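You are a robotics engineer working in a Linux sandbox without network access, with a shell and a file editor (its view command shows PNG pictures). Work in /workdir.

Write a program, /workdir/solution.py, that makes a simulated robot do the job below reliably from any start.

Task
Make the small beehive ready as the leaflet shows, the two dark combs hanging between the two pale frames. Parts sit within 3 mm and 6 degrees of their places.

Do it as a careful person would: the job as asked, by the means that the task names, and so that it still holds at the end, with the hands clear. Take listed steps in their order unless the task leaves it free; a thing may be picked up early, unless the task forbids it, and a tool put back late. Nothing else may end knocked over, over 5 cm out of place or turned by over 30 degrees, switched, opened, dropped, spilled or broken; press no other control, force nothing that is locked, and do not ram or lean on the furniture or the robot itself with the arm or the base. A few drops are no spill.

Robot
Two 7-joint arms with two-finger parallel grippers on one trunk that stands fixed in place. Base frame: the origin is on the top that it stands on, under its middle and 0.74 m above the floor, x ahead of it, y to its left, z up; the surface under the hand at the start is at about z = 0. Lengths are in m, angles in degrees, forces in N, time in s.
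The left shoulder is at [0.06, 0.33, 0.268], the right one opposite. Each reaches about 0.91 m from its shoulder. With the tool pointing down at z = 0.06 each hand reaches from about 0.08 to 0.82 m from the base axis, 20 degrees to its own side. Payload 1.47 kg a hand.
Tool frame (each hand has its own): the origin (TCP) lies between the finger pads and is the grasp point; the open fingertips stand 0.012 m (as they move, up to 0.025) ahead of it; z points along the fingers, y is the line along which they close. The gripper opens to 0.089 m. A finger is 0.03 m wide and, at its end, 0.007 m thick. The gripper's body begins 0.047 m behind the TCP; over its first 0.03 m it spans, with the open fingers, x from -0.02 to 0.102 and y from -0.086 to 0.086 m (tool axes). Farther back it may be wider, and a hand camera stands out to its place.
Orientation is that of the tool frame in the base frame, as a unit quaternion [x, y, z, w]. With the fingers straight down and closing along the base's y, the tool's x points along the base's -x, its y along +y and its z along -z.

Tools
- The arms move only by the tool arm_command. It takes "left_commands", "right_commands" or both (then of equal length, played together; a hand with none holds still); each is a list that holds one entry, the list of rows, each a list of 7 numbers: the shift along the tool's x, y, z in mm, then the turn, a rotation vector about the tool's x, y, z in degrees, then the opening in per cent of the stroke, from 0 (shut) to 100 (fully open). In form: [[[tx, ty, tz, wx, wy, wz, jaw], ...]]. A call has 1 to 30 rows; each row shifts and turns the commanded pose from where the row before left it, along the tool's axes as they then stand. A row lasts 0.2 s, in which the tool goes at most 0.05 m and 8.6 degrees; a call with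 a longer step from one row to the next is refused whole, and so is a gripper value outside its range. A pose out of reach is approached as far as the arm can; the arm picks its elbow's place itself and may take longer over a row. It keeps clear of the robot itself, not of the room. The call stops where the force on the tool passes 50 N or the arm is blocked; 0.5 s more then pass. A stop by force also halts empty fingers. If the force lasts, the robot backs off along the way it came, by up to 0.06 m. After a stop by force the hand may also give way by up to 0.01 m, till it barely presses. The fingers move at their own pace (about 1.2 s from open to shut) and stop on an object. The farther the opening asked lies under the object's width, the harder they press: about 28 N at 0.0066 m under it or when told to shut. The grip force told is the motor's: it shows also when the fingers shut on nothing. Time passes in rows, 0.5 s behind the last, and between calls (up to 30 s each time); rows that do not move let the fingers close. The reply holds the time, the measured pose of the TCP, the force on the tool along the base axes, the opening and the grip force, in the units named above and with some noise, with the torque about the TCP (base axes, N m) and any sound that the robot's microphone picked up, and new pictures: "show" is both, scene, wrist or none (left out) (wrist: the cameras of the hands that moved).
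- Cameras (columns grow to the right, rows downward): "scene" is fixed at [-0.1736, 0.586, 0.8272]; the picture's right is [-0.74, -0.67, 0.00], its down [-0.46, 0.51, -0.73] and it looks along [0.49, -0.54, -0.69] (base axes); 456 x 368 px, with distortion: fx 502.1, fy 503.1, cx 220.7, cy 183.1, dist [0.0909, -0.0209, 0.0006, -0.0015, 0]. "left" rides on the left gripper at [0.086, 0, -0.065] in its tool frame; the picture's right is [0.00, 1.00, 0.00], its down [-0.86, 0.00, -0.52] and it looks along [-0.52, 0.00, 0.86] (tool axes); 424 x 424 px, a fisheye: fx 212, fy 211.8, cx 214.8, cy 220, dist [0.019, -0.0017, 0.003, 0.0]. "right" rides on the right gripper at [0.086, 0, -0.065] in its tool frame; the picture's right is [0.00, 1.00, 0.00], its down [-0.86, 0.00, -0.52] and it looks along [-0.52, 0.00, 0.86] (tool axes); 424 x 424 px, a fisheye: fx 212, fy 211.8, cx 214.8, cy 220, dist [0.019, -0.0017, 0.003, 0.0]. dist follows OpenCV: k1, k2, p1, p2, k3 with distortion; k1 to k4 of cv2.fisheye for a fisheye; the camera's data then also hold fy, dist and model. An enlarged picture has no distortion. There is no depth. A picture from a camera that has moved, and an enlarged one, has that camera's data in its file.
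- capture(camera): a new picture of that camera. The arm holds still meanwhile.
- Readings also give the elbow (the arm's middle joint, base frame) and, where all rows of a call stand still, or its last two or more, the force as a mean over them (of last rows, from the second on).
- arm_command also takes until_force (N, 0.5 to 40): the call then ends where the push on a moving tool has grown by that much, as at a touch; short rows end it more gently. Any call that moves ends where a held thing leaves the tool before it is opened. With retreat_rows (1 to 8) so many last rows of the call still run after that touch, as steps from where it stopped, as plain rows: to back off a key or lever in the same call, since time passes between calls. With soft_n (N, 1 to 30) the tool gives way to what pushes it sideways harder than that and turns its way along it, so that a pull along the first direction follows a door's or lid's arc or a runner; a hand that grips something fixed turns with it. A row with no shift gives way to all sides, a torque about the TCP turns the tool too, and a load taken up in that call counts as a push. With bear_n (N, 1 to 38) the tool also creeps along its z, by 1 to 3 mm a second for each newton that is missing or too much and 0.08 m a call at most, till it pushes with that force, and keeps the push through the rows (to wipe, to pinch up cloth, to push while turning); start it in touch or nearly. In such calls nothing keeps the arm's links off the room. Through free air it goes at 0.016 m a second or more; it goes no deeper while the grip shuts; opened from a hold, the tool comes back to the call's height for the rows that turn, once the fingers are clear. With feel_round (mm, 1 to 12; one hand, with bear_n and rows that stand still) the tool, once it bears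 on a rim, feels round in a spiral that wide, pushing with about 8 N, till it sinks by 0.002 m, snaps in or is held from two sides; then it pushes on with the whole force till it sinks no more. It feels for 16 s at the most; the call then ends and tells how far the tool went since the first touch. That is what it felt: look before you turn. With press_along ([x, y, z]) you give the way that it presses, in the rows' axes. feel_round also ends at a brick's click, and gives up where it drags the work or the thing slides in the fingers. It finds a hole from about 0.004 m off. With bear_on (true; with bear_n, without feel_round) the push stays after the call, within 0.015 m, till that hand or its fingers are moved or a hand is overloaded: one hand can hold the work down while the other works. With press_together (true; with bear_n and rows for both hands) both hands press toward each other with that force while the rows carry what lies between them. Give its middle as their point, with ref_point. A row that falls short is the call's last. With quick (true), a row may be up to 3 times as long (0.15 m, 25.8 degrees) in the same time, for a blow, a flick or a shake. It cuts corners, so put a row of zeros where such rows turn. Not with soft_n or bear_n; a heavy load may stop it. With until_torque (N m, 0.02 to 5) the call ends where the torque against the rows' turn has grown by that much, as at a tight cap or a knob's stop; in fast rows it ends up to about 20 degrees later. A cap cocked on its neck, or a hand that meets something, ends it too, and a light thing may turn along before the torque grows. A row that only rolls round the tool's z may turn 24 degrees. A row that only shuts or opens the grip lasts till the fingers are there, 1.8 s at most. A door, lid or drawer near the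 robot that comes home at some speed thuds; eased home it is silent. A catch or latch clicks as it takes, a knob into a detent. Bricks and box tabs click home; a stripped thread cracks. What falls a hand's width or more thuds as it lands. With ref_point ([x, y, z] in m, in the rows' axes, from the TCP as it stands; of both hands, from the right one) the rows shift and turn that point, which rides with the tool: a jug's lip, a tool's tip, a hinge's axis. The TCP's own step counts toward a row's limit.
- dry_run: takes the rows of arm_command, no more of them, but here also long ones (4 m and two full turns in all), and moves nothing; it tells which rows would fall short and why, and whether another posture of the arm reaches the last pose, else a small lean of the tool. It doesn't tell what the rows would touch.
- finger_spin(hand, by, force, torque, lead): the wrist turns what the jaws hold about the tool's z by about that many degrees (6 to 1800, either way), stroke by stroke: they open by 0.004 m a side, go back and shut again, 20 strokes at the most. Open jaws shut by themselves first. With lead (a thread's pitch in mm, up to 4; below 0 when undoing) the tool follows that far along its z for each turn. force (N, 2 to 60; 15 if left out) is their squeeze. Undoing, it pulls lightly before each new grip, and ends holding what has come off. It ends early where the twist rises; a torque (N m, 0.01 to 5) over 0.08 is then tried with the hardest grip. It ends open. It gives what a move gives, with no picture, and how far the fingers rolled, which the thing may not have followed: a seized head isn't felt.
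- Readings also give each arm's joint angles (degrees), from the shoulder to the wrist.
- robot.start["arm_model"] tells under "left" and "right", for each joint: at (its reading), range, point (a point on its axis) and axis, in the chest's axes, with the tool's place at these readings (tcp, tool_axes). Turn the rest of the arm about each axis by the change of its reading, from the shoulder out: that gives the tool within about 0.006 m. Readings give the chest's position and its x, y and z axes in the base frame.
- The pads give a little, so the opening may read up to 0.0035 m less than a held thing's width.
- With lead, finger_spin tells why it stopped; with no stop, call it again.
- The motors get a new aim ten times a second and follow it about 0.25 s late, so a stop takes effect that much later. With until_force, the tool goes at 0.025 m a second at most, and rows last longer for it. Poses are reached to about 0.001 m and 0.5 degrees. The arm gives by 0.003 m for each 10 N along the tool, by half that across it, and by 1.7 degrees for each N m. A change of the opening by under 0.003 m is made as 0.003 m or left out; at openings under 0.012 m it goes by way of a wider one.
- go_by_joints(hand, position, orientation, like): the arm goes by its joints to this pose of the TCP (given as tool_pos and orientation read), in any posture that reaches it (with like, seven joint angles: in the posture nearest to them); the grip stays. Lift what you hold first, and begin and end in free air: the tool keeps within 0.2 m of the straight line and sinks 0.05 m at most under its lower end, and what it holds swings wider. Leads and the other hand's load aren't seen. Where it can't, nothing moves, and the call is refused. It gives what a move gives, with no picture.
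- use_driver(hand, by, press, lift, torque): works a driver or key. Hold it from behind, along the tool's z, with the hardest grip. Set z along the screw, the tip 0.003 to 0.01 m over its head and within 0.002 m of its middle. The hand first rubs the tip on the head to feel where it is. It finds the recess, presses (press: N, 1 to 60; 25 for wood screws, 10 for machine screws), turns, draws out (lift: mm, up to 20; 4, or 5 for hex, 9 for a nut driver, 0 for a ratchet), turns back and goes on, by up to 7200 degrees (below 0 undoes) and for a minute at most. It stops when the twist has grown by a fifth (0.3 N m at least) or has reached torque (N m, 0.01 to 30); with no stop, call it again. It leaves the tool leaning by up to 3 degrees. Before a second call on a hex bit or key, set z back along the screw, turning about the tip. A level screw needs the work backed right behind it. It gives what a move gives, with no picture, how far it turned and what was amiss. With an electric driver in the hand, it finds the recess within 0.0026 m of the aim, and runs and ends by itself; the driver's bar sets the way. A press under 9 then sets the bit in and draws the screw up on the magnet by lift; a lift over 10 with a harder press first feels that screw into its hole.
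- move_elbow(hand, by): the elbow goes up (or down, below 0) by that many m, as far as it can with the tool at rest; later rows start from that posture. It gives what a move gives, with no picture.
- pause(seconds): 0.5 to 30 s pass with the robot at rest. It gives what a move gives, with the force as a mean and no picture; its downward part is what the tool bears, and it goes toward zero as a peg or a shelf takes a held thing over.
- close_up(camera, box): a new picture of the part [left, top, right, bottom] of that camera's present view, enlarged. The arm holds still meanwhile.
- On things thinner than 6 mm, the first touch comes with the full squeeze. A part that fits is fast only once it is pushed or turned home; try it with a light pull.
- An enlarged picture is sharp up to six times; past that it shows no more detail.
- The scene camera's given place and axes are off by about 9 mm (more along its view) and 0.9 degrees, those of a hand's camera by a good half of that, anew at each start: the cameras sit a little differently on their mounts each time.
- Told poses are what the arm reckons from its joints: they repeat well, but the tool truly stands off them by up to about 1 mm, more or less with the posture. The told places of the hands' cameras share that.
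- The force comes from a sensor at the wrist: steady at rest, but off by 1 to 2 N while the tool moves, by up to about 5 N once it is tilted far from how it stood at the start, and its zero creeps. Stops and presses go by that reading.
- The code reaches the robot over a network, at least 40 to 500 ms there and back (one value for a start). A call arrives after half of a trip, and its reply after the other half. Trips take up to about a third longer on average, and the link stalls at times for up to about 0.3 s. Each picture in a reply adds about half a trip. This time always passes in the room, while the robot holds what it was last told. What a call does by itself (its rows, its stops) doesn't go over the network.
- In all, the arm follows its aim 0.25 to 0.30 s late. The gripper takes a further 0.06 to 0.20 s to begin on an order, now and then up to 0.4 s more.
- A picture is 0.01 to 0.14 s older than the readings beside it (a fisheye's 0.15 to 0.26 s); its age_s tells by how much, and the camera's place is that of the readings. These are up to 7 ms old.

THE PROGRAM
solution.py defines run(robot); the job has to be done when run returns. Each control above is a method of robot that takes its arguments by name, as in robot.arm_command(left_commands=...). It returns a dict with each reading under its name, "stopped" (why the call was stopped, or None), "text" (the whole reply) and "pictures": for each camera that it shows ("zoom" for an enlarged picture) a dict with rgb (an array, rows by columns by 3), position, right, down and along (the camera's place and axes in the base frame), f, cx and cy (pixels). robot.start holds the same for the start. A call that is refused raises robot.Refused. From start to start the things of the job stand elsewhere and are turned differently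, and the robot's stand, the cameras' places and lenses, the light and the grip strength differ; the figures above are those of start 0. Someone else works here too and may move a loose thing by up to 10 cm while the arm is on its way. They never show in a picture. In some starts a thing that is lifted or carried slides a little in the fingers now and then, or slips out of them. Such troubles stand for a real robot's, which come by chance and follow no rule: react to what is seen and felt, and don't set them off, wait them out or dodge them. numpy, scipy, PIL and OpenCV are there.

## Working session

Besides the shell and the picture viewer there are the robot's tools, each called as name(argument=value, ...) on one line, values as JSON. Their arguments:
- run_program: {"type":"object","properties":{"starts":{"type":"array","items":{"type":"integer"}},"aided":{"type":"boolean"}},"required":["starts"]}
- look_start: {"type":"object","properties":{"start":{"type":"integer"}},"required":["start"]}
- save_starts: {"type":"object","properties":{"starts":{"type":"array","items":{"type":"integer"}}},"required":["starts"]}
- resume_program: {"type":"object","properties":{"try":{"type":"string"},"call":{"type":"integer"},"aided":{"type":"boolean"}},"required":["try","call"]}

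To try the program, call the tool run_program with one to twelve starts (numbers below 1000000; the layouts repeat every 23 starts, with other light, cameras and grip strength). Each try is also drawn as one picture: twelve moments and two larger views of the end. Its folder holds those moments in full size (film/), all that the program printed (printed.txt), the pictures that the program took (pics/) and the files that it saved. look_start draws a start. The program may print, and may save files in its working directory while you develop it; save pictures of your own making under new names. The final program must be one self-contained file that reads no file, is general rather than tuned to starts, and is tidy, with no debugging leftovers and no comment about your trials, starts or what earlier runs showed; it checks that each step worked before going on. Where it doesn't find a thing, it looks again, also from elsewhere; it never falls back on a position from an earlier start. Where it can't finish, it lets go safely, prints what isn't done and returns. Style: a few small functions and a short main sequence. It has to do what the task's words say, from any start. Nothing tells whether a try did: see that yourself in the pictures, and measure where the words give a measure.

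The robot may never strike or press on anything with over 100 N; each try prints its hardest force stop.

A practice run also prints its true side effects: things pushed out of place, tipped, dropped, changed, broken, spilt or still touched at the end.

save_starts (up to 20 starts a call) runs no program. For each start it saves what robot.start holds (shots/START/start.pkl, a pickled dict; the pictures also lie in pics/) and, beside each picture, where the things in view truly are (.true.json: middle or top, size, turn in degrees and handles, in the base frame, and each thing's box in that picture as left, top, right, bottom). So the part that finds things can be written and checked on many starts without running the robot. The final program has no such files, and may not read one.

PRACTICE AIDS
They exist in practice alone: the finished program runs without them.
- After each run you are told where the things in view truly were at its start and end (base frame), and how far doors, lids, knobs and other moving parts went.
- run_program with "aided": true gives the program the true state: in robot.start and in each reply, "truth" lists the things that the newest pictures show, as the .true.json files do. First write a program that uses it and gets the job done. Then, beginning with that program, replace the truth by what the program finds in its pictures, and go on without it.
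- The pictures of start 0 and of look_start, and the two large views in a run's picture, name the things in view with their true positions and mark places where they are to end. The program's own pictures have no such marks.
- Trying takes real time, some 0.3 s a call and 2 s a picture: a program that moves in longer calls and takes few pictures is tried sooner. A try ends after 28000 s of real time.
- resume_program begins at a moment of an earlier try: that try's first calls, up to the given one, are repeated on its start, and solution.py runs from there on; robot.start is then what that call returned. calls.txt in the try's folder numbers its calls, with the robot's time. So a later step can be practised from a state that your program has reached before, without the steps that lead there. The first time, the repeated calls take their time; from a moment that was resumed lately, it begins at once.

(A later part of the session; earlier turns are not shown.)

```bash
cd /workdir/src; cat c_vision.py
```

```text
# ---------------------------------------------------------------- seeing

# Red, green and blue as multiples of the table's, and how much the tint may differ from that.
COLOURS = {
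    "green": ((0.62, 0.85, 0.83), (0.45, 0.11, 0.10)),
    "yellow": ((1.37, 1.23, 0.58), (0.35, 0.12, 0.22)),
    "comb": ((1.37, 0.81, 0.62), (0.30, 0.13, 0.10)),
    "red": ((1.04, 0.51, 0.49), (0.30, 0.18, 0.10)),
    "pale": ((1.45, 1.40, 1.19), (0.17, 0.08, 0.06)),
    "cork": ((1.07, 0.93, 0.72), (0.22, 0.06, 0.07)),
    "metal": ((0.92, 0.99, 1.10), (0.30, 0.05, 0.05)),
    "shade": ((0.41, 0.42, 0.43), (0.30, 0.06, 0.07)),
    "paper": ((1.20, 1.23, 1.30), (0.30, 0.04, 0.04)),
}
CELL = 3
GRID = np.stack(np.meshgrid(np.arange(-90, 800, CELL), np.arange(-960, 880, CELL), [0],
                            indexing="ij"), -1)[:, :, 0]


def sample(image, pixels):
    return cv2.remap(image, pixels.astype(np.float32), None, cv2.INTER_LINEAR,
                     borderMode=cv2.BORDER_REPLICATE)


def strength_of(slope):
    return np.clip(slope / 0.05 - 0.25, 0, 1)


class Camera:
    """What is learnt of a hand camera: how it truly sits, and how it sees the table."""

    def __init__(self):
        self.mount, self.table = np.eye(4), None

    def tint(self, rgb):
        """Brightness, red over green and green over blue, as logarithms against the table."""
        logs = np.log((np.minimum(rgb, 255) / self.table + 0.1) / 1.1)
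        return np.float32(logs @ [[1 / 3, 1, 0], [1 / 3, -1, 1], [1 / 3, 0, -1]])


class View:
    """One picture, with the hand as it then stood."""

    def __init__(self, picture, camera, hand):
        self.rgb, self.camera, self.hand = picture["rgb"], camera, hand
        axes = np.transpose([picture[k] for k in ("right", "down", "along")])
        self.told = pose(np.multiply(picture["position"], 1000), Rotation.from_matrix(axes).as_matrix())
        self.fisheye = picture["dist"] if picture.get("model") == "fisheye" else None
        self.focal = np.array([picture["f"], picture.get("fy", picture["f"])])
        self.centre = np.array([picture["cx"], picture["cy"]]) - 0.5

    @property
    def T(self):
        return self.told @ self.camera.mount

    def carried(self, hand):
        """The picture as if taken where the hand is now, to measure what the hand holds."""
        self.told, self.hand = hand.T @ inv(self.hand.T) @ self.told, hand
        return self

    @cached_property
    def tint(self):
        return self.camera.tint(cv2.GaussianBlur(np.float32(self.rgb), (0, 0), 0.7))

    @cached_property
    def ridges(self):
        """The strength of the picture's edges, for each of eight directions."""
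        down, right = np.gradient(self.tint * np.float32((1, 1.5, 1.5)), axis=(0, 1))
        pixels, layers = np.indices(self.rgb.shape[:2])[::-1].transpose(1, 2, 0), []
        for angle in np.arange(8) * np.pi / 8:
            way = np.float32([np.cos(angle), np.sin(angle)])
            slope, other = (norm(right * a + down * b, axis=2) for a, b in (way, way[::-1] * (-1, 1)))
            peak = (slope > sample(slope, pixels - way)) & (slope >= sample(slope, pixels + way))
            layers.append(strength_of(slope) * (peak & (other < 0.6 * slope)))
        return np.dstack(layers)

    def likeness(self, colours):
        """How much each pixel looks like one of the colours named."""
        apart = [(self.tint - self.camera.tint(self.camera.table * ratio)) / spread
                 for ratio, spread in map(COLOURS.get, colours.split())]
        return np.float32(np.exp(-0.5 * np.square(apart).sum(-1).min(0)))

    def project(self, points):
        local = apply(inv(self.T), points)
        flat, depth = local[..., :2], local[..., 2:]
        if self.fisheye is None:
            return self.centre + self.focal * flat / np.maximum(depth, 1)
        off = norm(flat, axis=-1, keepdims=True) + 1e-9
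        angle = np.arctan2(off, depth)
        bent = angle * np.polyval([*self.fisheye[::-1], 1], angle ** 2)
        return self.centre + self.focal * flat * bent / off

    def inside(self, pixels):
        middle = (np.array(self.rgb.shape[1::-1]) - 1) / 2
        inside = (abs(pixels - middle) < middle - 3).all(-1)
        if self.fisheye is not None:
            inside &= norm(pixels - self.centre, axis=-1) < 1.09 * self.focal[0]
        return inside

    def uncovered(self, things):
        """A mask of the pixels that show neither the hand nor one of these things,
        but for the low ones that other things may lie on or under."""
        mask = np.ones(self.rgb.shape[:2], np.float32)
        for thing in (self.hand, *things):
            for outline, heights, _, _, T in thing.shape.solids:
                if thing.shape not in (HOLDER, BUNG) or heights[1] > 20:
                    ring = np.linspace(outline, np.roll(outline, 1, 0), 4).reshape(-1, 2)
                    points = apply(thing.T @ T, [(*p, z) for p in ring for z in heights])
                    pixels = self.project(points).clip(-2000, 2000).round().astype(np.int32)
                    cv2.fillConvexPoly(mask, cv2.convexHull(pixels), 0)
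        return mask


def table_colour(views):
    """The commonest colour in the middle of the work place."""
    points = GRID[50:210:3, 200:440:3]
    pixels = np.concatenate([sample(v.rgb, at)[v.inside(at)] for v in views
                             for at in [v.project(points)]]) + 1.0
    colour = np.median(pixels, axis=0)
    for _ in range(5):
        logs = np.log(pixels / colour)
        apart = abs(logs - 0.8 * logs.mean(1, keepdims=True)).sum(1)
        colour = np.median(pixels[apart < np.median(apart)], axis=0)
    return colour


def colour_map(views, masks, colour, z):
    """How much each place at this height looks like the colour, over all views."""
    points = GRID + (0, 0, z)
    total, weights = 0, 0.1
    for view, mask in zip(views, masks):
        pixels, rays = view.project(points), view.T[:3, 3] - points
        weight = view.inside(pixels) * sample(mask, pixels) * (rays[..., 2] / norm(rays, axis=-1)) ** 6
        total = total + weight * sample(view.likeness(colour), pixels)
        weights = weights + weight
    return np.float32(total / weights)


def stencil(outlines, yaw, size):
    """A filter that answers to a colour inside the outlines and none of it just round them."""
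    image = np.zeros((2 * size + 1,) * 2, np.uint8)
    for outline in outlines:
        cells = outline @ turn("z", yaw)[:2, :2].T / CELL + size
        cv2.fillConvexPoly(image, np.int32(cells[:, ::-1] * 16), 1, shift=4)
    ring = cv2.dilate(image, np.ones((7, 7), np.uint8)) - image
    return np.float32(image / image.sum() - ring / ring.sum())


def suggest(shape, views, known, yaws):
    """The likeliest poses of a shape on the table, by its colour patches, each with its score."""
    masks = [view.uncovered(known) for view in views]
    maps = [colour_map(views, masks, *patch) for patch in shape.patches]
    size = int(shape.radius * 1.2 / CELL) + 5
    found, best = [], []
    for yaw in yaws:
        score = sum(cv2.filter2D(image, -1, stencil(outlines, yaw, size), borderType=cv2.BORDER_CONSTANT)
                    for image, outlines in zip(maps, shape.patches.values())) / len(maps)
        peaks = np.argwhere((score == cv2.dilate(score, np.ones((9, 9)))) & (score > 0.08))
        found += [(score[i, j], GRID[i, j], yaw) for i, j in peaks]
    for score, place, yaw in sorted(found, key=lambda f: -f[0]):
        if len(best) == 6 or best and score < best[0][0] / 2:
            break
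        if all(norm(place - other) > 20 or abs(wrap(yaw - turned, shape.period)) > 45 for _, other, turned in best):
            best.append((score, place, yaw))
    return [(score, shift(*place) @ turn("z", yaw) @ rest) for score, place, yaw in best for rest in shape.rests]


class Trace:
    """A thing's edge points that a view should show, and the picture's edges across them."""

    def __init__(self, thing, view, others):
        self.thing, self.view, shape = thing, view, thing.shape
        eye = view.T[:3, 3]
        seen = shape.facing(apply(inv(thing.T), eye))
        seen = seen[view.inside(view.project(apply(thing.T, shape.points[seen])))]
        outside = apply(thing.T, shape.points + 0.3 * (shape.left + shape.right))
        for cover in (thing, view.hand, *others):
            seen = seen[~cover.hides(eye, outside[seen])]
        self.points = shape.points[seen]
        self.pixels = view.project(apply(thing.T, self.points))
        along = view.project(apply(thing.T, self.points + shape.ways[seen])) - self.pixels
        self.along = along / (norm(along, axis=1, keepdims=True) + 1e-9)
        self.across = self.along[:, ::-1] * (-1, 1)

    def offsets(self):
        """How far across its edge each point has come since the trace was made."""
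        now = self.view.project(apply(self.thing.T, self.points))
        return ((now - self.pixels) * self.across).sum(1)

    def support(self, poses, weights, blur):
        """For each pose, the weight of the points that then lie near an edge of their direction."""
        used = np.flatnonzero(weights)
        kinds = np.rint(np.arctan2(*self.across[used].T[::-1]) * 8 / np.pi).astype(int) % 8
        soft = np.minimum(cv2.GaussianBlur(self.view.ridges, (0, 0), blur) * 2.5 * blur, 1)
        pixels = self.view.project(self.points[used] @ poses[:, :3, :3].swapaxes(1, 2) + poses[:, None, :3, 3])
        columns, rows = np.rint(pixels).astype(int).clip(0, np.array(soft.shape[1::-1]) - 1).transpose(2, 0, 1)
        return soft[rows, columns, kinds] @ weights[used]

    def edges(self, reach):
        """Strength and place of the edges along each point's normal, by half pixels."""
        steps = np.arange(-2 * reach - 2, 2 * reach + 3) / 2
        line = self.pixels[:, None] + self.across[:, None] * steps[:, None]
        tint = sum(sample(self.view.tint, line + k * self.along[:, None]) for k in (-1.5, 0, 1.5)) / 3
        slope = norm((tint[:, 2:] - tint[:, :-2]) * (1, 1.5, 1.5), axis=2)
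        strength = strength_of(slope[:, 1:-1]) * (slope[:, 1:-1] >= np.maximum(slope[:, :-2], slope[:, 2:]))
        peaks = np.log(slope + 1e-6) + 1.5 * tint[:, 1:-1, 0]     # a logarithm moves edges to their dark side
        before, here, after = peaks[:, :-2], peaks[:, 1:-1], peaks[:, 2:]
        beside = (before - after) / np.minimum(before - 2 * here + after, -1e-6) / 4
        return strength, steps[2:-2] + beside.clip(-1.5, 1.5)


def traces(thing, views, others):
    return [trace for view in views for trace in [Trace(thing, view, others)] if len(trace.points)]


def linearise(place, state, marks):
    """How the marks' offsets change with each entry of the state."""
    columns = []
    for nudge in np.eye(len(state)) * 0.01:
        place(state + nudge)
        columns.append(np.concatenate([mark.offsets() for mark in marks]) / 0.01)
    place(state)
    return np.array(columns)


def importance(slopes):
    """Weights that sum to one and favour the points which alone fix some part of the pose."""
    leverage = (slopes * np.linalg.solve(slopes @ slopes.T + 30 * np.eye(len(slopes)), slopes)).sum(0)
    return (leverage / leverage.sum() + 1 / len(leverage)) / 2


def search(marks, slopes, moves, effort):
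    """The state, within about two units each way, that puts the most points on edges."""
    random = np.random.default_rng(0)
    weights = importance(slopes)
    picks = np.bincount(np.searchsorted(np.cumsum(weights), np.arange(0.002, 1, 0.005)), minlength=len(weights))
    picks = np.split(picks, np.cumsum([len(mark.points) for mark in marks]))
    size = np.percentile(norm(slopes, axis=0), 90)
    states = np.zeros((1, 6))
    for scale, count in ((2.3, 60 * effort), (0.5, effort), (0.2, effort), (0.07, effort)):
        steps = random.uniform(-scale, scale, (count, len(states), 6))
        steps[0] = 0
        states = (states + steps).reshape(-1, 6)
        poses = moves(states)
        score = sum(mark.support(poses, pick, max(1, size * min(scale, 0.6) / 3)) for mark, pick in zip(marks, picks))
        states = states[np.argsort(0.004 * (states ** 2).sum(1) - score / 200)[:25]]
    return states[0]


def settle(marks, slopes, state, reach, firmness):
    """The step that draws the points to their nearest edges, and the share that then lies on one."""
    strength, places = (np.concatenate(a) for a in zip(*[mark.edges(reach) for mark in marks]))
    best = np.argmax(strength * np.exp(-(places / reach) ** 2), axis=1)
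    strength, places = (a[np.arange(len(a)), best] for a in (strength, places))
    step = np.zeros(len(state))
    for _ in range(6):
        weights = strength / (1 + ((step @ slopes - places) / (reach / 4)) ** 2)
        step = np.linalg.solve(slopes * weights @ slopes.T + firmness * np.eye(len(state)),
                               slopes * weights @ places - firmness * state)
    return step, strength * np.exp(-(step @ slopes - places) ** 2) @ importance(slopes)


def fit(thing, views, spread, others=(), axes=None, effort=60, camera=None):
    """Fit the thing's pose, and a camera's mount if given, to the views. The pose may be off by
    spread along and about axes (upright ones through its middle); with no effort to search, by a
    fifth of that. Gives the share of edges met, or nan if too few are in view."""
    start, axes = thing.T, shift(*thing.middle) if axes is None else axes
    mount = camera and camera.mount
    others = [other for other in others if other is not thing]

    def moves(states):
        return axes @ twist(states[..., :6] * spread) @ inv(axes) @ start

    def place(state):
        thing.T = moves(state)
        if camera:
            camera.mount = mount @ twist(state[6:] * (15, 15, 15, 2.5, 2.5, 2.5))

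    state, share = np.zeros(12 if camera else 6), 0
    for reach in [0] * (effort > 0) + [3, 2, 2]:
        marks = traces(thing, views, others)
        if sum(len(mark.points) for mark in marks) < 25:
            return np.nan
        slopes = linearise(place, state, marks)
        if reach:
            step, share = settle(marks, slopes, state, reach, 1 if effort else 25)
        else:
            step = search(marks, slopes, moves, effort)
        state = state + step
        place(state)
    return share


def nearest(views, thing):
    return sorted(views, key=lambda view: norm((view.T - thing.T)[:2, 3]))[:4]


def find(thing, views, known, yaws=None):
    """Look for a thing in views from above. Gives the share of its edges met."""
    step = 5 if thing.shape.radius > 100 else 18
    best = 0, 0, None
    for score, thing.T in suggest(thing.shape, views, known, yaws or range(0, thing.shape.period, step)):
        share = fit(thing, nearest(views, thing), (5, 5, 3, 0, 0, 0.6 * step), known, effort=20)
        if score * share ** 2 > best[0] and room(thing, known) > -8:
            best = score * share ** 2, share, thing.T
    _, share, thing.T = best
    return share


def calibrate(camera, hive, close, wide):
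    """Learn which way round the hive stands, and how a camera sits, so that its views of the hive agree."""
    options, corners = [], hive.shape.points[::50]
    for start in [shift(z=-hive.T[2, 3]) @ hive.T @ turn("z", yaw) for yaw in (0, 180)]:
        shares, seen = 0, []
        for view in close:
            hive.T = start
            shares += np.nan_to_num(fit(hive, [view], (6, 6, 4, 0.4, 0.4, 1), effort=200))
            seen.append(inv(view.T) @ hive.T)
        options.append((shares, start, seen))
    _, start, seen = max(options, key=lambda option: option[0])

    def misses(state):
        camera.mount, hive.T = twist(state[:6]), start @ shift(*state[6:8]) @ turn("z", state[8])
        apart = [apply(view.T @ T, corners) - apply(hive.T, corners) for view, T in zip(close, seen)]
        return np.r_[np.ravel(apart), state[:6] * (0.3, 0.3, 0.3, 4, 4, 4)]

    misses(least_squares(misses, np.zeros(9)).x)
    return fit(hive, close + wide, (10, 10, 0, 0, 0, 2.5), effort=0, camera=camera)
```

```bash
cd /workdir/src; cat d_arm.py e_plan.py
```

```text
# ---------------------------------------------------------------- moving

class Trouble(Exception):
    """A step did not work as planned."""


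class Slid(Trouble):
    """The load has moved in the fingers."""


class Refusal(Trouble):
    """The robot finds no way for a move."""


class Chain:
    """An arm's joints: where they put the tool, and which angles reach a pose."""

    def __init__(self, model, chest, side):
        self.side, self.start, self.limits = side, np.radians(model["at"]), np.radians(model["range"])
        self.points = 1000 * np.add(model["point"], chest)
        self.axes = model["axis"] / norm(model["axis"], axis=1)[:, None]
        self.tool = pose(1000 * np.add(model["tcp"], chest),
                         Rotation.from_matrix(np.transpose(model["tool_axes"])).as_matrix())
        self.shoulder = self.points[0]
        self.neighbour = Thing("other arm", RESTING_ARM, shift(*self.shoulder * (1, -1, 0)))

    def forward(self, angles):
        """The tool's pose, and a point on each joint's axis with its direction."""
        turns = Rotation.from_rotvec(self.axes * (angles - self.start)[:, None]).as_matrix()
        R, origin, points, axes = np.eye(3), np.zeros(3), [], []
        for part, point, axis in zip(turns, self.points, self.axes):
            points.append(R @ point + origin)
            axes.append(R @ axis)
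            R = R @ part
            origin = points[-1] - R @ point
        return pose(origin, R) @ self.tool, np.array(points), np.array(axes)

    def straight(self, start, end):
        """Whether the tool goes nearly straight between these angles."""
        path = np.array([self.forward(angles)[0][:3, 3] for angles in np.linspace(start, end, 7)])
        return (norm(path - np.linspace(path[0], path[-1], 7), axis=1).max() < 120
                and path[:, 2].min() > path[[0, -1], 2].min() - 30)

    def seeds(self, goal):
        """Rough postures for a pose: elbow up, and near the shoulder also with the wrist turned over."""
        wrist = apply(goal, (0, 0, -250)) - self.shoulder
        bearing, yaw = np.arctan2(wrist[1], wrist[0]), np.arctan2(-goal[0, 1], goal[1, 1])
        turned = self.side * np.array([bearing, 0, 0, 0, 0, 0, bearing - yaw + np.pi])
        over = [(s, -0.3, -s, 2.8, 2.5 * s, -0.5, -2.5 * s) for s in SIDES if norm(wrist[:2]) < 230]
        return wrap(turned + [(0, 0, 0, 2.1, 0, 1, 0), *over], 2 * np.pi)

    def solve(self, goal, angles):
        """Angles near these that reach the pose, well within the joints' ranges; else None."""
        weights = np.array([1, 1, 1, 1, 0.2, 1, 1] if angles[5] < 0 else [1, 1, 0.2, 1, 1, 1, 1])
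        for _ in range(25):
            T, points, axes = self.forward(angles)
            miss = np.r_[(goal - T)[:3, 3] / 300,
                         Rotation.from_matrix(goal[:3, :3] @ T[:3, :3].T).as_rotvec()]
            if abs(miss).max() < 0.002:
                spare = np.minimum(angles - self.limits[:, 0], self.limits[:, 1] - angles)
                return angles if spare.min() > 0.08 and angles[3] > 0.6 else None
            slopes = np.r_[np.cross(axes, T[:3, 3] - points).T / 300, axes.T] * weights
            step = weights * (slopes.T @ np.linalg.solve(slopes @ slopes.T + 1e-3 * np.eye(6), miss))
            angles = angles + step * min(1, 0.5 / abs(step).max())
        return None


class Arm:
    """One arm with its camera. Its pose is that of its tool."""

    def __init__(self, robot, name, side):
        self.robot, self.name, self.side = robot, name, side
        self.chain = Chain(robot.start["arm_model"][name], robot.start["chest position"], -side)
        self.camera, self.opening, self.load, self.grasp = Camera(), 89, None, None
        self.note(robot.start)
        self.first = View(robot.start["pictures"][name], self.camera, self.hand[0])

    def note(self, reply):
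        position, orientation, gap, angles = (reply[f"{self.name}_{reading}"] for reading in (
            "tool_pos", "orientation", "finger_gap", "joint angles"))
        self.T = pose(np.multiply(position, 1000), Rotation.from_quat(orientation).as_matrix())
        self.gap, self.angles = 1000 * gap, np.radians(angles)
        self.hand = hand_at(self.T, self.gap)

    def movers(self, T):
        """The fingers, the wrist and the load, with the tool at T."""
        return [*hand_at(T, self.gap), *([Thing("load", self.load.shape, T @ self.load.local)] if self.load else [])]

    def call(self, control, **arguments):
        try:
            reply = getattr(self.robot, control)(**arguments)
        except self.robot.Refused as refusal:
            raise Refusal(f"the {self.name} arm refused to move: {refusal}") from refusal
        self.note(reply)
        if self.load and self.gap < self.grasp.width / 2:
            raise Trouble("it slipped out of the fingers")
        return reply

    def play(self, rows, **options):
        """Play rows of shifts and turns. Tells whether nothing stopped them."""
        rows = [[*map(float, row), min(100, self.opening / 0.889)] for row in rows]
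        return not any(self.call("arm_command", **{self.name + "_commands": [rows[i:i + 30]]}, **options)["stopped"]
                       for i in range(0, len(rows), 30))

    def move(self, goal, step=20, **options):
        """Go straight to a pose, so many mm a row. Tells whether nothing stopped the arm."""
        way = between(self.T, goal)
        count = 1 + int(max(norm(way[:3]) / step, norm(way[3:]) / 5))
        way /= count
        return self.play([[*way[:3] @ twist(way * i)[:3, :3], *way[3:]] for i in range(count)], **options)

    def slide(self, way, step=20, **options):
        return self.move(shift(*way) @ self.T, step, **options)

    def align(self, goal, point=(0, 0, 20)):
        """Come to a pose in free air, and bring this point of the tool to its place exactly.
        The motors take whole millimetres and half degrees."""
        free = self.move(goal)
        for _ in range(3):
            miss = between(self.T, goal)
            if free and abs(miss[3:]).max() > 0.35:
                free = self.move(self.T @ twist(miss * (0, 0, 0, 0.6, 0.6, 0.6)))
        for _ in range(2):
            miss = apply(goal, point) - apply(self.T, point)
            if free and abs(miss[:2]).max() > 0.6:
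                free = self.slide(miss.round())
        if not free or norm(between(self.T, goal)) > 4:
            raise Trouble(f"the {self.name} arm did not reach its place")

    def swing(self, angles):
        T = self.chain.forward(angles)[0]
        if self.call("go_by_joints", hand=self.name, position=(T[:3, 3] / 1000).tolist(),
                     orientation=Rotation.from_matrix(T[:3, :3]).as_quat().tolist(),
                     like=np.degrees(angles).tolist())["stopped"]:
            raise Trouble(f"the {self.name} arm met something")

    def jump(self, angles, splits=4):
        """Go to these joint angles; by halves where the way is bent or refused, at last by rows."""
        if not splits or self.chain.straight(self.angles, angles):
            with suppress(Refusal):
                return self.swing(angles)
        if splits:
            self.jump((self.angles + angles) / 2, splits - 1)
            self.jump(angles, splits - 1)
        elif not self.move(self.chain.forward(angles)[0]):
            raise Trouble(f"the {self.name} arm met something")

    def feel(self):
        """Press down lightly and feel round for a hole."""
        self.play(np.zeros((2, 6)), bear_n=6, feel_round=3, press_along=(-self.T[2, :3]).tolist())

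    def grip(self, opening):
        self.opening = opening
        self.play([np.zeros(6)])

    def look(self, points=None):
        """A picture taken at rest; enlarged round the points, if they fill only a part of it."""
        self.call("pause", seconds=0.5)
        half = np.inf
        if points is not None:
            pixels = self.first.project(apply(self.first.hand.T @ inv(self.T), points))
            low, high = pixels.min(0).clip(50, 374), pixels.max(0).clip(50, 374)
            half = max(35, (high - low).max() / 2 + 20)
        if half > 170:
            picture = self.robot.capture(camera=self.name)["pictures"][self.name]
        else:
            corners = np.r_[(low + high) / 2 - half, (low + high) / 2 + half].clip(0, 424)
            picture = self.robot.close_up(camera=self.name, box=corners.astype(int).tolist())["pictures"]["zoom"]
        return View(picture, self.camera, self.hand[0])

# ---------------------------------------------------------------- planning

CARRY = 155     # whatever travels keeps above this height
HIGH = np.radians([-25, 0, 105, 0, 100])    # the middle joints in a high posture, tool down


def down(yaw, lean=0):
    """The tool pointing down; a positive lean puts its camera on the upper side."""
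    return turn("z", yaw) @ turn("y", 180 + lean)


class Grasp:
    """The tool's pose on a part, given by where the middle of the fingertips lies."""

    def __init__(self, tips, width, cost=0, margin=6):
        self.T, self.width, self.cost = tips @ shift(z=-fingertip(width)), width, cost
        self.gap = max(14, round(width + margin))


def grasps(top, width, depth, yaws, leans, aside=0, margin=8, cost=0, T=np.eye(4)):
    """Grasps from above whose lowest corner reaches that deep under the point top."""
    return [Grasp(T @ shift(*top) @ shift(z=(15 - aside) * abs(np.sin(np.radians(lean))) - depth)
                  @ down(yaw, lean) @ shift(x=aside * np.sign(lean)), width, cost + max(lean, -1.5 * lean), margin)
            for yaw in yaws for lean in sorted({*leans, *np.negative(leans)})]


def room(mover, things):
    """The least distance from a thing to the table and to other things."""
    points = mover.points
    least = points[:, 2].min()
    for thing in things:
        near = points[thing.distance_to_box(points) < 30]
        if len(near):
            theirs = thing.points[mover.distance_to_box(thing.points) < 30]
            least = min(least, thing.distance(near).min(), mover.distance(theirs).min(initial=30))
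    return least


def hand_at(T, gap):
    return Thing("fingers", fingers_shape(round(gap)), T), Thing("wrist", WRIST, T)


def lowest(*things):
    return min(thing.points[:, 2].min() for thing in things)


def backed(T, gap):
    """The pose drawn back along the tool till the hand is over everything."""
    return T @ shift(z=-max(60, (CARRY - lowest(*hand_at(T, gap))) / -T[2, 2]))


def lifted(T, grasp, shape):
    """The pose raised till the hand and its load are over everything."""
    load = Thing("load", shape, T @ inv(grasp))
    return shift(z=max(25, CARRY - lowest(load, *hand_at(T, 20)))) @ T


def posture(chain, poses):
    """The easiest (effort, last angles) with which the arm passes through these poses."""
    best = np.inf, None
    for angles in chain.seeds(poses[0]):
        least = worst = 90 * (angles[5] < 0)
        for T in poses:
            angles = chain.solve(T, angles) if worst < best[0] else None
            if angles is None:
                break
            elbow, roll = np.degrees(angles[[3, 6]])
            worst = max(worst, least + max(elbow - 160, 60 - elbow, 0) + max(abs(roll) - 140, 0) / 3)
        else:
            best = min(best, (worst, angles), key=lambda way: way[0])
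    return best


def strain(chain, poses, gap, things):
    """How awkward it is to pass through these poses; infinite where the arm can't."""
    effort, angles = posture(chain, poses)
    if angles is None:
        return np.inf
    fingers, wrist = (min(room(part, [*things, chain.neighbour]) for part in parts)
                      for parts in zip(*[hand_at(T, gap) for T in poses]))
    if fingers < -1 or wrist < 4:
        return np.inf
    return effort + 3 * max(0, 8 - fingers) + 1.5 * max(0, 30 - wrist)


def approach(shape, T, grasp):
    """The tool's poses round a part at T: gripping, near, with the part lifted, and drawn back."""
    tool = T @ grasp.T
    return tool, tool @ shift(z=-50), lifted(tool, grasp.T, shape), backed(tool, grasp.gap)


def station(chain, shape, T, grasp, things):
    """The strain of taking up or setting down a part at T."""
    if (T @ grasp.T)[2, 2] > -0.25 or room(hand_at(T @ grasp.T, grasp.width)[0], things) < -1:
        return np.inf
    return strain(chain, approach(shape, T, grasp), grasp.gap, things)


def offers(arm, shape, T, choices, things, failed=()):
    """The (strain, grasp) with which the arm can take a part at T, easiest first."""
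    costs = [grasp.cost + 40 * failed.count((arm, grasp)) + station(arm.chain, shape, T, grasp, things)
             for grasp in choices]
    return [(costs[i], choices[i]) for i in np.argsort(costs) if costs[i] < np.inf]


def choose(arms, shape, start, choices, goals, things, failed=()):
    """The easiest (strain, arm, grasp, goal) to bring a part from start to one of the goals."""
    best = np.inf, None, None, None
    for grasp, arm in product(sorted(choices, key=lambda g: g.cost), arms):
        cost = grasp.cost + 40 * failed.count((arm, grasp))
        if cost < best[0]:
            cost += station(arm.chain, shape, start, grasp, things)
        for goal in goals if cost < best[0] else ():
            total = cost + station(arm.chain, shape, goal, grasp, things)
            if total < best[0]:
                best = total, arm, grasp, goal
    return best


def free_spots(shape, rest, things):
    """Poses on the bare table for a part that lies as rest says, those between the arms first."""
    places = sorted(product(range(220, 521, 30), range(-420, 421, 30), [0]),
                    key=lambda place: norm(np.subtract(place, (380, 0, 0))))
    gaps = np.min([thing.distance_to_box(places) for thing in things], axis=0)
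    return [shift(*place) @ turn("z", yaw) @ rest
            for place in np.array(places)[gaps > shape.radius + 20][:24:3] for yaw in range(0, 360, 90)]


def clear(arm, start, end, things):
    """Whether the hand and its load keep high and free while the joints go from start to end."""
    floor = min(CARRY, lowest(*arm.movers(arm.T))) - 15
    for angles in np.linspace(start, end, 3 + int(abs(end - start).max() / 0.1))[1:-1]:
        movers = arm.movers(arm.chain.forward(angles)[0])
        if (lowest(*movers) < floor or min(room(mover, things) for mover in movers) < 12
                or room(movers[1], [arm.chain.neighbour]) < 0):
            return False
    return True


def route(arm, poses, things):
    """Joint angles that lead to the last pose, in a posture that suits them all."""
    end = posture(arm.chain, poses)[1]
    if end is None:
        raise Trouble(f"the {arm.name} arm can't reach there")
    ends = arm.angles, end
    raised = [arm.chain.solve(shift(z=90) @ arm.chain.forward(angles)[0], angles) for angles in ends]
    high = [np.r_[angles[0], HIGH, angles[6]] for angles in ends]
    for stops in ([], raised[:1], raised[1:], raised, high[:1], high[1:], high,
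                  [raised[0], *high], [*high, raised[1]], [raised[0], *high, raised[1]]):
        if all(angles is not None for angles in stops) and all(
                clear(arm, a, b, things) for a, b in zip([arm.angles, *stops], [*stops, end])):
            return [*stops, end]
    raise Trouble(f"the {arm.name} arm has no free way")


ALL_ROUND = range(0, 360, 30)
GRASPS = {
    EXCLUDER: grasps((0, 0, 98), 5, 24, (90, 270), (0, 12, 24)),
    TROUGH: grasps((0, 0, 97), 4.8, 24, (0, 180), (0, 12, 24)),
    FLOAT: grasps((0, 0, 90), 12, 20, (0, 90, 180, 270), (0, 12, 24), aside=5),
    COMB: grasps((0, 0, 88), 20, 16, (90, 270), (0, 10), margin=4),
    FOUNDATION: grasps((0, 0, 88), 18, 13, (90, 270), (0, 10), margin=4),
    CROWN: grasps((16.8, 0, 22.5), 15.5, 13, (90, 270), (0, 12, 24)),
    BUNG: grasps((0, 0, 20.5), 36, 12, ALL_ROUND, (0, 12, 24, 32), aside=7),
    CAGE: grasps((0, 0, 54), 24, 14, ALL_ROUND, (0, 12, 24, 32), aside=7),
    ROOF: grasps((0, 0, 57), 19, 17, (0, 180), (0, 12, 24)),
    SLIDE: [Grasp(shift(0, -22, 44) @ turn("x", lean) @ down(yaw), 14, abs(lean - 10) + (yaw == 270) * 40)
            for lean in (0, 10, 20, 30) for yaw in (90, 270)],
}
SIDE_EDGES = [grasp for y in (-8, -18)
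              for grasp in grasps((0, y, 15), 50, 12, (90, 270), (0, 12, 24, 36), margin=10, T=inv(ON_KNOB))]
# Good enough to lay the slide elsewhere: askew, by its ends, or with the very fingertips.
MAKESHIFTS = [*[grasp for skew in (-30, -15, 15, 30) for grasp in grasps(
                  (0, -6, 15), 50, 14, (90 + skew, 270 + skew), (0, 6, 12),
                  margin=9 + 0.7 * abs(skew), cost=2 * abs(skew), T=inv(ON_KNOB))],
              *grasps((0, 0, 15), 62.6, 15, (0, 180), (0, 12, 24), aside=7, margin=10, cost=50, T=inv(ON_KNOB)),
              *grasps((0, -8, 17), 50, 4, (90, 270), (0,), margin=10, cost=80, T=inv(ON_LEDGE))]


def meeting(giver, edges, taker, knob, things):
    """The easiest (strain, pose of the slide) at which one hand can take it from the other."""
    up, across = (way / norm(way) for way in (-(edges.T + knob.T)[:3, 2], giver.side * (knob.T - edges.T)[:3, 2]))
    upright = pose(axes=[np.cross(across, up), across, up]) @ shift(0, 9, -48)
    best = np.inf, None
    for x, yaw, tilt in product((380, 320), (0, -30, 30), (0, -20, 20)):
        T = shift(x, 0, 270) @ turn("z", yaw) @ turn("x", tilt) @ upright
        cost = 0
        for arm, own, other in ((giver, edges, knob), (taker, knob, edges)):
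            if cost < best[0]:
                cost += strain(arm.chain, (T @ own.T, T @ own.T @ shift(z=-80)), own.gap,
                               [*things, *hand_at(T @ other.T, other.width)])
        if cost < best[0]:
            best = cost, T
    return best


def choose_handover(arms, start, goal, things, failed=()):
    """The easiest (strain, giver, its grasp, taker, its grasp, meeting) to turn the slide upright."""
    best = np.inf, None, None, None, None, None
    for giver, taker in permutations(arms):
        for (first, edges), (second, knob) in product(
                offers(giver, SLIDE, start, SIDE_EDGES, things, failed)[:8],
                offers(taker, SLIDE, goal, GRASPS[SLIDE], things, failed)[:3]):
            if first + second + 15 < best[0]:
                cost, T = meeting(giver, edges, taker, knob, things)
                if first + second + cost < best[0]:
                    best = first + second + cost, giver, edges, taker, knob, T
    return best
```

```bash
cd /workdir/src; cat f_job.py
```

```text
# ---------------------------------------------------------------- the job

REST = 150, 800
LOOKOUTS = np.array([(150, 620), (330, 580), (380, 320), (400, 50), (160, 80)])
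NUDGES = sorted([(0, 0, -0.5), (0, 0, 0.5), (0, -3.5, 0), (0, 3.5, 0),
                 *[(x, y, 0) for x, y in product(range(-2, 3), repeat=2) if x * x + y * y < 5]],
                key=lambda nudge: norm(np.multiply(nudge, (1, 1, 2.2))))
SEEN = 0.4      # a thing is there if this share of its edges is met


class Part(Thing):
    """A thing with its place on a base. From the height entry down to it the way is narrow,
    and within slack of it nothing else can hold the part up."""

    def __init__(self, name, shape, base, place, entry, slack):
        super().__init__(name, shape)
        self.base, self.entry, self.slack, self.tried, self.origin = base, entry, slack, [], None
        self.fall = 7 * (shape in (COMB, FOUNDATION))     # fingers on a frame may have no room lower down
        self.places = [shift(*place) @ turn("z", yaw) for yaw in range(0, 360, max(30, shape.period))]


class Bench:
    """The two arms and all that stands on the table."""

    def __init__(self, robot):
        self.arms = Arm(robot, "left", 1), Arm(robot, "right", -1)
        self.detours = cycle([(0, 0), (40, 50), (20, -50)])
        self.hive = hive = Thing("hive", HIVE)
        self.holder, self.leaflet = Thing("frame holder", HOLDER), Thing("leaflet", LEAFLET)
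        self.cage_stand = Thing("cage stand", CAGE_STAND)
        self.excluder = Part("queen excluder", EXCLUDER, hive, (48, 0, 12.5), 89, 10)
        self.trough = Part("feeder trough", TROUGH, hive, (81.5, 0, 12.5), 98, 10)
        self.floats = [Part("float", FLOAT, self.trough, (0, 25 * s, 3), 68, 10) for s in SIDES]
        self.frames = [Part("comb" if shape is COMB else "pale frame", shape, hive, (x, 0, 22.5), 12, 3.2)
                       for shape, x in zip((FOUNDATION, COMB, COMB, FOUNDATION), FRAME_PLACES)]
        self.slide = Part("entrance slide", SLIDE, hive, (-40, -68.6, 11.5), 38, 10)
        self.crown = Part("crown board", CROWN, hive, (0, 0, 112.3), 8, 3.5)
        self.bung = Part("feed bung", BUNG, self.crown, (81.6, 0, 0.3), 6.5, 2.8)
        self.cage = Part("queen cage", CAGE, self.crown, (-31.2, 0, -33), 40, 10)
        self.roof = Part("roof", ROOF, hive, (0, 0, 106), 15, 7)
        self.parts = [self.excluder, self.trough, *self.floats, *self.frames, self.slide,
                      self.crown, self.bung, self.cage, self.roof]
        self.things = [Thing("stand", STAND, np.eye(4)), hive, self.holder, self.leaflet, self.cage_stand, *self.parts]
        self.excluder.local, self.excluder.carrier = shift(-67.5, 0, 12), self.holder
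        for frame, x in zip(self.frames, HOLDER_PLACES):
            frame.local, frame.carrier = shift(x, 0, 18), self.holder

    def others(self, *left_out):
        return [thing for thing in self.things if thing.known and thing not in left_out]

    def partner(self, arm):
        return self.arms[arm is self.arms[0]]

    def travel(self, arm, *poses):
        for angles in route(arm, poses, [*self.others(arm.load), *self.partner(arm).hand]):
            arm.jump(angles)

    def look_out(self, arm, x, y):
        goal = shift(x, y * arm.side, 400) @ down(180)
        if norm(between(arm.T, goal)) > 5:
            self.travel(arm, goal)

    def park(self, arm):
        self.look_out(arm, *REST)

    def survey(self):
        """Views of the whole table, from other places than the time before."""
        views, detour = [], next(self.detours)
        for arm in self.arms:
            self.park(self.partner(arm))
            for place in LOOKOUTS + detour:
                self.look_out(arm, *place)
                views.append(arm.look())
            arm.camera.table = table_colour(views[-len(LOOKOUTS):])
            self.park(arm)
        return views

    def calibrate(self, arm, views):
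        """Learn how the camera sits, from views of the hive taken from three sides."""
        self.park(self.partner(arm))
        bearing = np.degrees(np.arctan2(*(self.hive.middle - arm.chain.shoulder)[1::-1]))
        close = []
        for yaw, height in ((80, 270), (180, 210), (280, 270)):
            goal = shift(*self.hive.middle[:2], height) @ down(bearing + yaw) @ shift(x=-20)
            if strain(arm.chain, [goal], arm.gap, self.others()) < np.inf:
                with suppress(Trouble):
                    self.travel(arm, goal)
                    close.append(arm.look(self.hive.points))
        calibrate(arm.camera, self.hive, close, [view for view in views if view.camera is arm.camera])

    def find_all(self):
        for arm in self.arms:
            arm.move(shift(z=max(0, 400 - arm.T[2, 3])) @ arm.T, 40)
        for _ in range(3):
            views = self.survey()
            if find(self.hive, views, self.others(self.hive)) > SEEN - 0.1:
                break
        else:
            raise Trouble("the hive is not to be seen")
        find(self.leaflet, views, self.others(), range(-116, -63, 4))
        for arm in self.arms[::-1]:
            self.calibrate(arm, views)
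        self.locate(views)
        if not all(part.known for part in self.parts):
            self.locate(self.survey())

    def confirm(self, thing, views):
        """Forget the place of a thing that is not there any more."""
        if thing.known and not self.follow(thing, nearest(views, thing), (4, 4, 1, 0, 0, 4))[0] > SEEN:
            thing.local = None

    def seek(self, thing, views):
        if not thing.known and not find(thing, views, self.others()) > SEEN:
            thing.local = None

    def seek_frames(self, views):
        """Find the holder by the frames that it still has, and tell the combs by their colour."""
        frames = [frame for frame in self.frames if frame.carrier is self.holder]
        if not frames:
            return
        places = [frame.local[0, 3] for frame in frames]
        stocked = Thing("stocked holder", stocked_holder(places, self.excluder.carrier is self.holder), self.holder.T)
        self.holder.T = None
        self.confirm(stocked, views)
        self.seek(stocked, views)
        if not stocked.known:
            return
        self.holder.T = shift(z=-stocked.T[2, 3]) @ stocked.T

        def darkness(x):
            bar = apply(stocked.T, [[(x, y, 106) for y in range(-40, 41, 10)]])
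            return sum((sample(view.likeness("comb") - view.likeness("pale"), at) * view.inside(at)).sum()
                       for view in views for at in [view.project(bar)])

        for frame, x in zip(sorted(frames, key=lambda frame: frame.shape is COMB), sorted(places, key=darkness)):
            frame.local = shift(x, 0, 18)

    def locate(self, views):
        """Make sure of each loose thing, and search for those that are not where they were."""
        loose = [thing for thing in (self.roof, self.crown, self.trough, self.slide, self.cage, *self.floats,
                                     self.bung, self.cage_stand) if thing.carrier is None]
        for thing in (self.hive, *loose):
            self.confirm(thing, views)
        self.seek(self.hive, views)
        self.seek_frames(views)
        for thing in loose:
            self.seek(thing, views)

    def measure(self, thing, views, spread, axes=None, effort=100):
        hands = [part for arm in self.arms if arm.camera is not views[-1].camera for part in arm.hand]
        return fit(thing, views, spread, [*self.others(), *hands], axes, effort)

    def follow(self, thing, views, spread, axes=None, margin=0.06):
        """Correct a known pose; a far one counts only if it fits clearly better.
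        Gives the share of edges met, and how far the thing has moved."""
        start, points = thing.T, thing.points
        best, T = SEEN - 0.1, start
        for width, effort, handicap in ((np.minimum(spread, 0.6), 25, 0), (spread, 100, margin)):
            thing.T = start
            self.measure(thing, views, width, axes, effort)
            share = self.measure(thing, views, spread, axes, 0)
            if share - handicap > best:
                best, T = share, thing.T
        thing.T = T
        return np.nan if np.isnan(share) else best, norm(thing.points - points, axis=1).max()

    def take(self, arm, part, grasp):
        """Come over the part, look twice on the way to it, and grip it."""
        height, tilt = (3, 3) if part.shape is SLIDE else (0.5, 0.3) if part.carrier is self.holder else (2, 0.3)
        spread = 4, 4, height, tilt, tilt, 4
        part.tried.append((arm, grasp))
        arm.grip(grasp.gap)
        if part.carrier in self.arms:
            self.travel(arm, part.T @ grasp.T, part.T @ grasp.T @ shift(z=-80))
        else:
            self.travel(arm, *approach(part.shape, part.T, grasp))
        if part is self.excluder:
            arm.move(arm.T @ shift(y=60))     # edge-on it shows too little
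        views = [arm.look(part.points)]
        if self.measure(part, views, spread) < SEEN:
            raise Trouble("it is not where it was")
        arm.move(part.T @ grasp.T @ shift(z=-40))
        views.append(arm.look(part.points))
        share, moved = self.follow(part, views[1:], spread)
        if share < SEEN:
            raise Trouble("it is not where it was")
        if moved < 3:
            self.follow(part, views, spread)
        goal = part.T @ grasp.T
        arm.align(goal @ shift(z=-24))
        if not arm.slide((goal - arm.T)[:3, 3].round(), 3, until_force=4) and between(arm.T, goal)[2] > 2.5:
            raise Trouble("the fingers met something")
        arm.grip(0)
        if not grasp.width - 4.5 < arm.gap < grasp.gap - 2.5:
            raise Trouble("the grip missed")
        if part.carrier in (None, self.holder):
            part.origin = part.T
        part.rest_on(arm)
        arm.load, arm.grasp = part, grasp
        part.local = twist(between(np.eye(4), part.local @ grasp.T) * (1, 0, 1, 0, 1, 0)) @ inv(grasp.T)

    def pick(self, arm, part, grasp):
        if arm is None:
            raise Trouble("no arm can reach it")
        self.park(self.partner(arm))
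        self.take(arm, part, grasp)
        self.lift(arm)

    def lift(self, arm):
        height = (lifted(arm.T, inv(arm.load.local), arm.load.shape) - arm.T)[2, 3]
        if not (arm.slide((0, 0, 24), 4) and arm.slide((0, 0, height - 24), 12)):
            raise Trouble("it did not come up")

    def let_go(self, arm):
        arm.load = None
        arm.grip(arm.grasp.gap)
        arm.move(arm.T @ shift(z=-24), 6)
        arm.move(backed(arm.T, arm.gap))

    def set_down(self, arm, T):
        """Lower the load until it rests, at about this pose, and let go."""
        part = arm.load
        tool = T @ inv(part.local)
        self.travel(arm, tool, backed(tool, arm.grasp.gap), lifted(tool, inv(part.local), part.shape))
        if arm.slide((0, 0, (tool - arm.T)[2, 3] + 20), 5, until_force=4):
            arm.slide((0, 0, -28), 1, until_force=2.5)
        part.rest_on(None)
        self.let_go(arm)

    def slippage(self, arm, views, margin):
        """Measure the load in the fingers. Gives how far it has moved there."""
        part = arm.load
        y, z = arm.T[:3, 1], part.T[:3, 2]
        axes = pose(apply(arm.T, (0, 0, 15)), Rotation.from_matrix(np.c_[np.cross(y, z), y, z]).as_matrix())
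        return self.follow(part, views, (1.6, 0.6, 4.5, 0.4, 4, 5 if part.shape is FLOAT else 0.4), axes, margin)[1]

    def watch_hive(self, view):
        if self.follow(self.hive, [view], (4, 4, 0.5, 0, 0, 2))[0] < SEEN - 0.05:
            raise Trouble("the hive is not where it was")

    def sight(self, arm, place):
        """Look at the load and at its place, and correct the base's pose."""
        part = arm.load
        view = arm.look(np.r_[part.points, apply(part.base.T @ place, part.shape.points)])
        self.follow(part.base, [view], (2, 2, 0.5, 0, 0, 0.7), margin=0.1)
        return view

    def put(self, arm):
        """Bring the load over its place, see how it sits in the fingers, and ease it home."""
        part = arm.load
        place = min(part.places, key=lambda place: station(
            arm.chain, part.shape, shift(z=part.fall) @ part.base.T @ place, arm.grasp, self.others(part)))
        lead = 0, 0, 78 * (part in self.frames)
        off_wall, lean = (-7, 4) if part is self.slide else (0, 0)

        def above(z, x=0, y=0, yaw=0, tilt=0):
            return part.base.T @ shift(x, y, z) @ place @ turn("z", yaw) @ turn("x", tilt) @ inv(part.local)

        def height():
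            return (apply(part.T, lead) - apply(part.base.T @ place, lead))[2]

        def lower(z, step, force):
            return height() < z + 0.5 or arm.slide((0, 0, z - height()), step, until_force=force)

        def straighten():
            return not lean or arm.move(part.T @ turn("x", 1 - lean) @ inv(part.local))

        self.travel(arm, above(part.fall), backed(above(part.fall), arm.grasp.gap),
                    shift(10, 10, 12) @ lifted(above(0, y=off_wall), inv(part.local), part.shape))
        wide = arm.look(np.r_[part.points, self.hive.points])
        self.watch_hive(wide)
        arm.slide((-10, -10, -12))
        self.slippage(arm, [wide.carried(arm.hand[0]), self.sight(arm, place)], 0.04)
        arm.align(above(height(), y=off_wall), apply(part.local, lead))
        if not lower(part.entry + 8, 5, 5):
            raise Trouble("it met something")
        stop = next((z for z in range(part.fall, 0, -1)
                     if room(hand_at(above(z - 1), arm.grasp.gap)[0], self.others(part)) < 0.5), -10)
        for x, y, yaw in NUDGES:
            if self.slippage(arm, [self.sight(arm, place)], 0.13) > 4:
                raise Slid("it slid in the fingers")
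            arm.align(above(part.entry + 4, x, y, yaw, lean), apply(part.local, lead))
            if (lower(max(4, stop, part.entry - 14), 1.5, 3) and straighten()
                    and lower(max(4, stop), 5, 5) and lower(stop, 1, 3)):
                break
            if part.shape.period == ROUND and height() > part.slack:
                arm.feel()
            if height() < part.slack:
                break
            arm.slide((0, 0, max(2, part.entry + 4 - height())), 5)
        else:
            raise Trouble("it would not go in")
        part.carrier, part.local = part.base, place
        self.let_go(arm)

    def check(self, arm, part):
        """See that a part sits in its place."""
        if part is not self.roof:
            self.watch_hive(arm.look(self.hive.points))
        middle = part.middle
        share, _ = self.follow(part, [arm.look(part.points)], (3, 3, 3, 2, 2, 2), margin=0.25)
        if share < SEEN - 0.05 or norm(part.middle - middle) > 3.5:
            raise Trouble("it does not sit right")

    def relay(self, part):
        """Lay the slide where either hand can take it."""
        things = self.others(part)
        spots = [T for T in free_spots(SLIDE, ON_KNOB, things)
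                 if all(offers(arm, SLIDE, T, SIDE_EDGES[:7], things) for arm in self.arms)]
        _, arm, grasp, spot = choose(self.arms, SLIDE, part.T, SIDE_EDGES + MAKESHIFTS, spots, things, part.tried)
        self.pick(arm, part, grasp)
        self.set_down(arm, spot)
        self.locate(self.survey())

    def hand_over(self, part, goal):
        """Take the lying slide by its edges, and then by its knob with the other hand."""
        for _ in range(2):
            _, giver, edges, taker, knob, T = choose_handover(self.arms, part.T, goal, self.others(part), part.tried)
            if giver:
                break
            self.relay(part)
        self.pick(giver, part, edges)
        self.travel(giver, T @ edges.T @ shift(z=-80), T @ edges.T)
        self.take(taker, part, knob)
        self.let_go(giver)
        self.park(giver)

    def fetch(self, part):
        """Get the part into a hand that can put it in its place."""
        if not (part.known and part.base.known):
            raise Trouble("it is not to be seen")
        goals = [shift(z=part.fall) @ part.base.T @ place for place in part.places]
        if part is self.slide and part.T[2, 2] < 0.8:
            return self.hand_over(part, goals[0])
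        _, arm, grasp, _ = choose(self.arms, part.shape, part.T, GRASPS[part.shape], goals, self.others(part), part.tried)
        self.pick(arm, part, grasp)

    def draw_back(self):
        """Raise the hands over everything, each with its load if it still has one."""
        for arm in sorted(self.arms, key=lambda arm: arm.load is not None):
            part, arm.load = arm.load, None
            if part and arm.gap > max(2, arm.grasp.width - 4.5):
                arm.load = part
                self.lift(arm)
            elif part or arm.T[2, 3] < 350:
                if part:
                    part.rest_on(None)
                arm.grip(max(arm.opening, arm.gap + 6))
                arm.move(backed(arm.T, arm.gap), 10)

    def put_aside(self, arm):
        """Set the load down where it came from, or else on the bare table."""
        shape, things = arm.load.shape, self.others(arm.load)
        self.park(self.partner(arm))
        for T in (arm.load.origin, *free_spots(shape, shape.rests[0], things), *free_spots(shape, np.eye(4), things)):
            if station(arm.chain, shape, T, arm.grasp, things) < np.inf:
                return self.set_down(arm, T)
        raise Trouble("there is no room to set it down")

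    def recover(self, trouble):
        """Get ready for a new attempt."""
        self.draw_back()
        for arm in self.arms:
            if arm.load and arm.grasp not in GRASPS[arm.load.shape]:
                self.put_aside(arm)
        if not isinstance(trouble, Slid):
            self.locate(self.survey())

    def install(self, part):
        last = None
        for _ in range(6):
            try:
                if last:
                    self.recover(last)
                if part.carrier not in self.arms:
                    self.fetch(part)
                arm = part.carrier
                self.put(arm)
                return self.check(arm, part)
            except Trouble as trouble:
                print(f"{part.name}: {trouble}")
                last = trouble
        raise last

    def finish(self):
        """Let go of everything and take the hands away."""
        with suppress(Trouble):
            self.draw_back()
        for arm in sorted(self.arms, key=lambda arm: arm.load is None):
            with suppress(Trouble):
                if arm.load:
                    self.put_aside(arm)
                self.park(arm)


def run(robot):
    bench = Bench(robot)
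    waiting = list(bench.parts)
    try:
        bench.find_all()
        while waiting:
            bench.install(waiting[0])
            waiting.pop(0)
    except Trouble as trouble:
        print(f"Stopped: {trouble}. Not done:", ", ".join(part.name for part in waiting))
    bench.finish()
```

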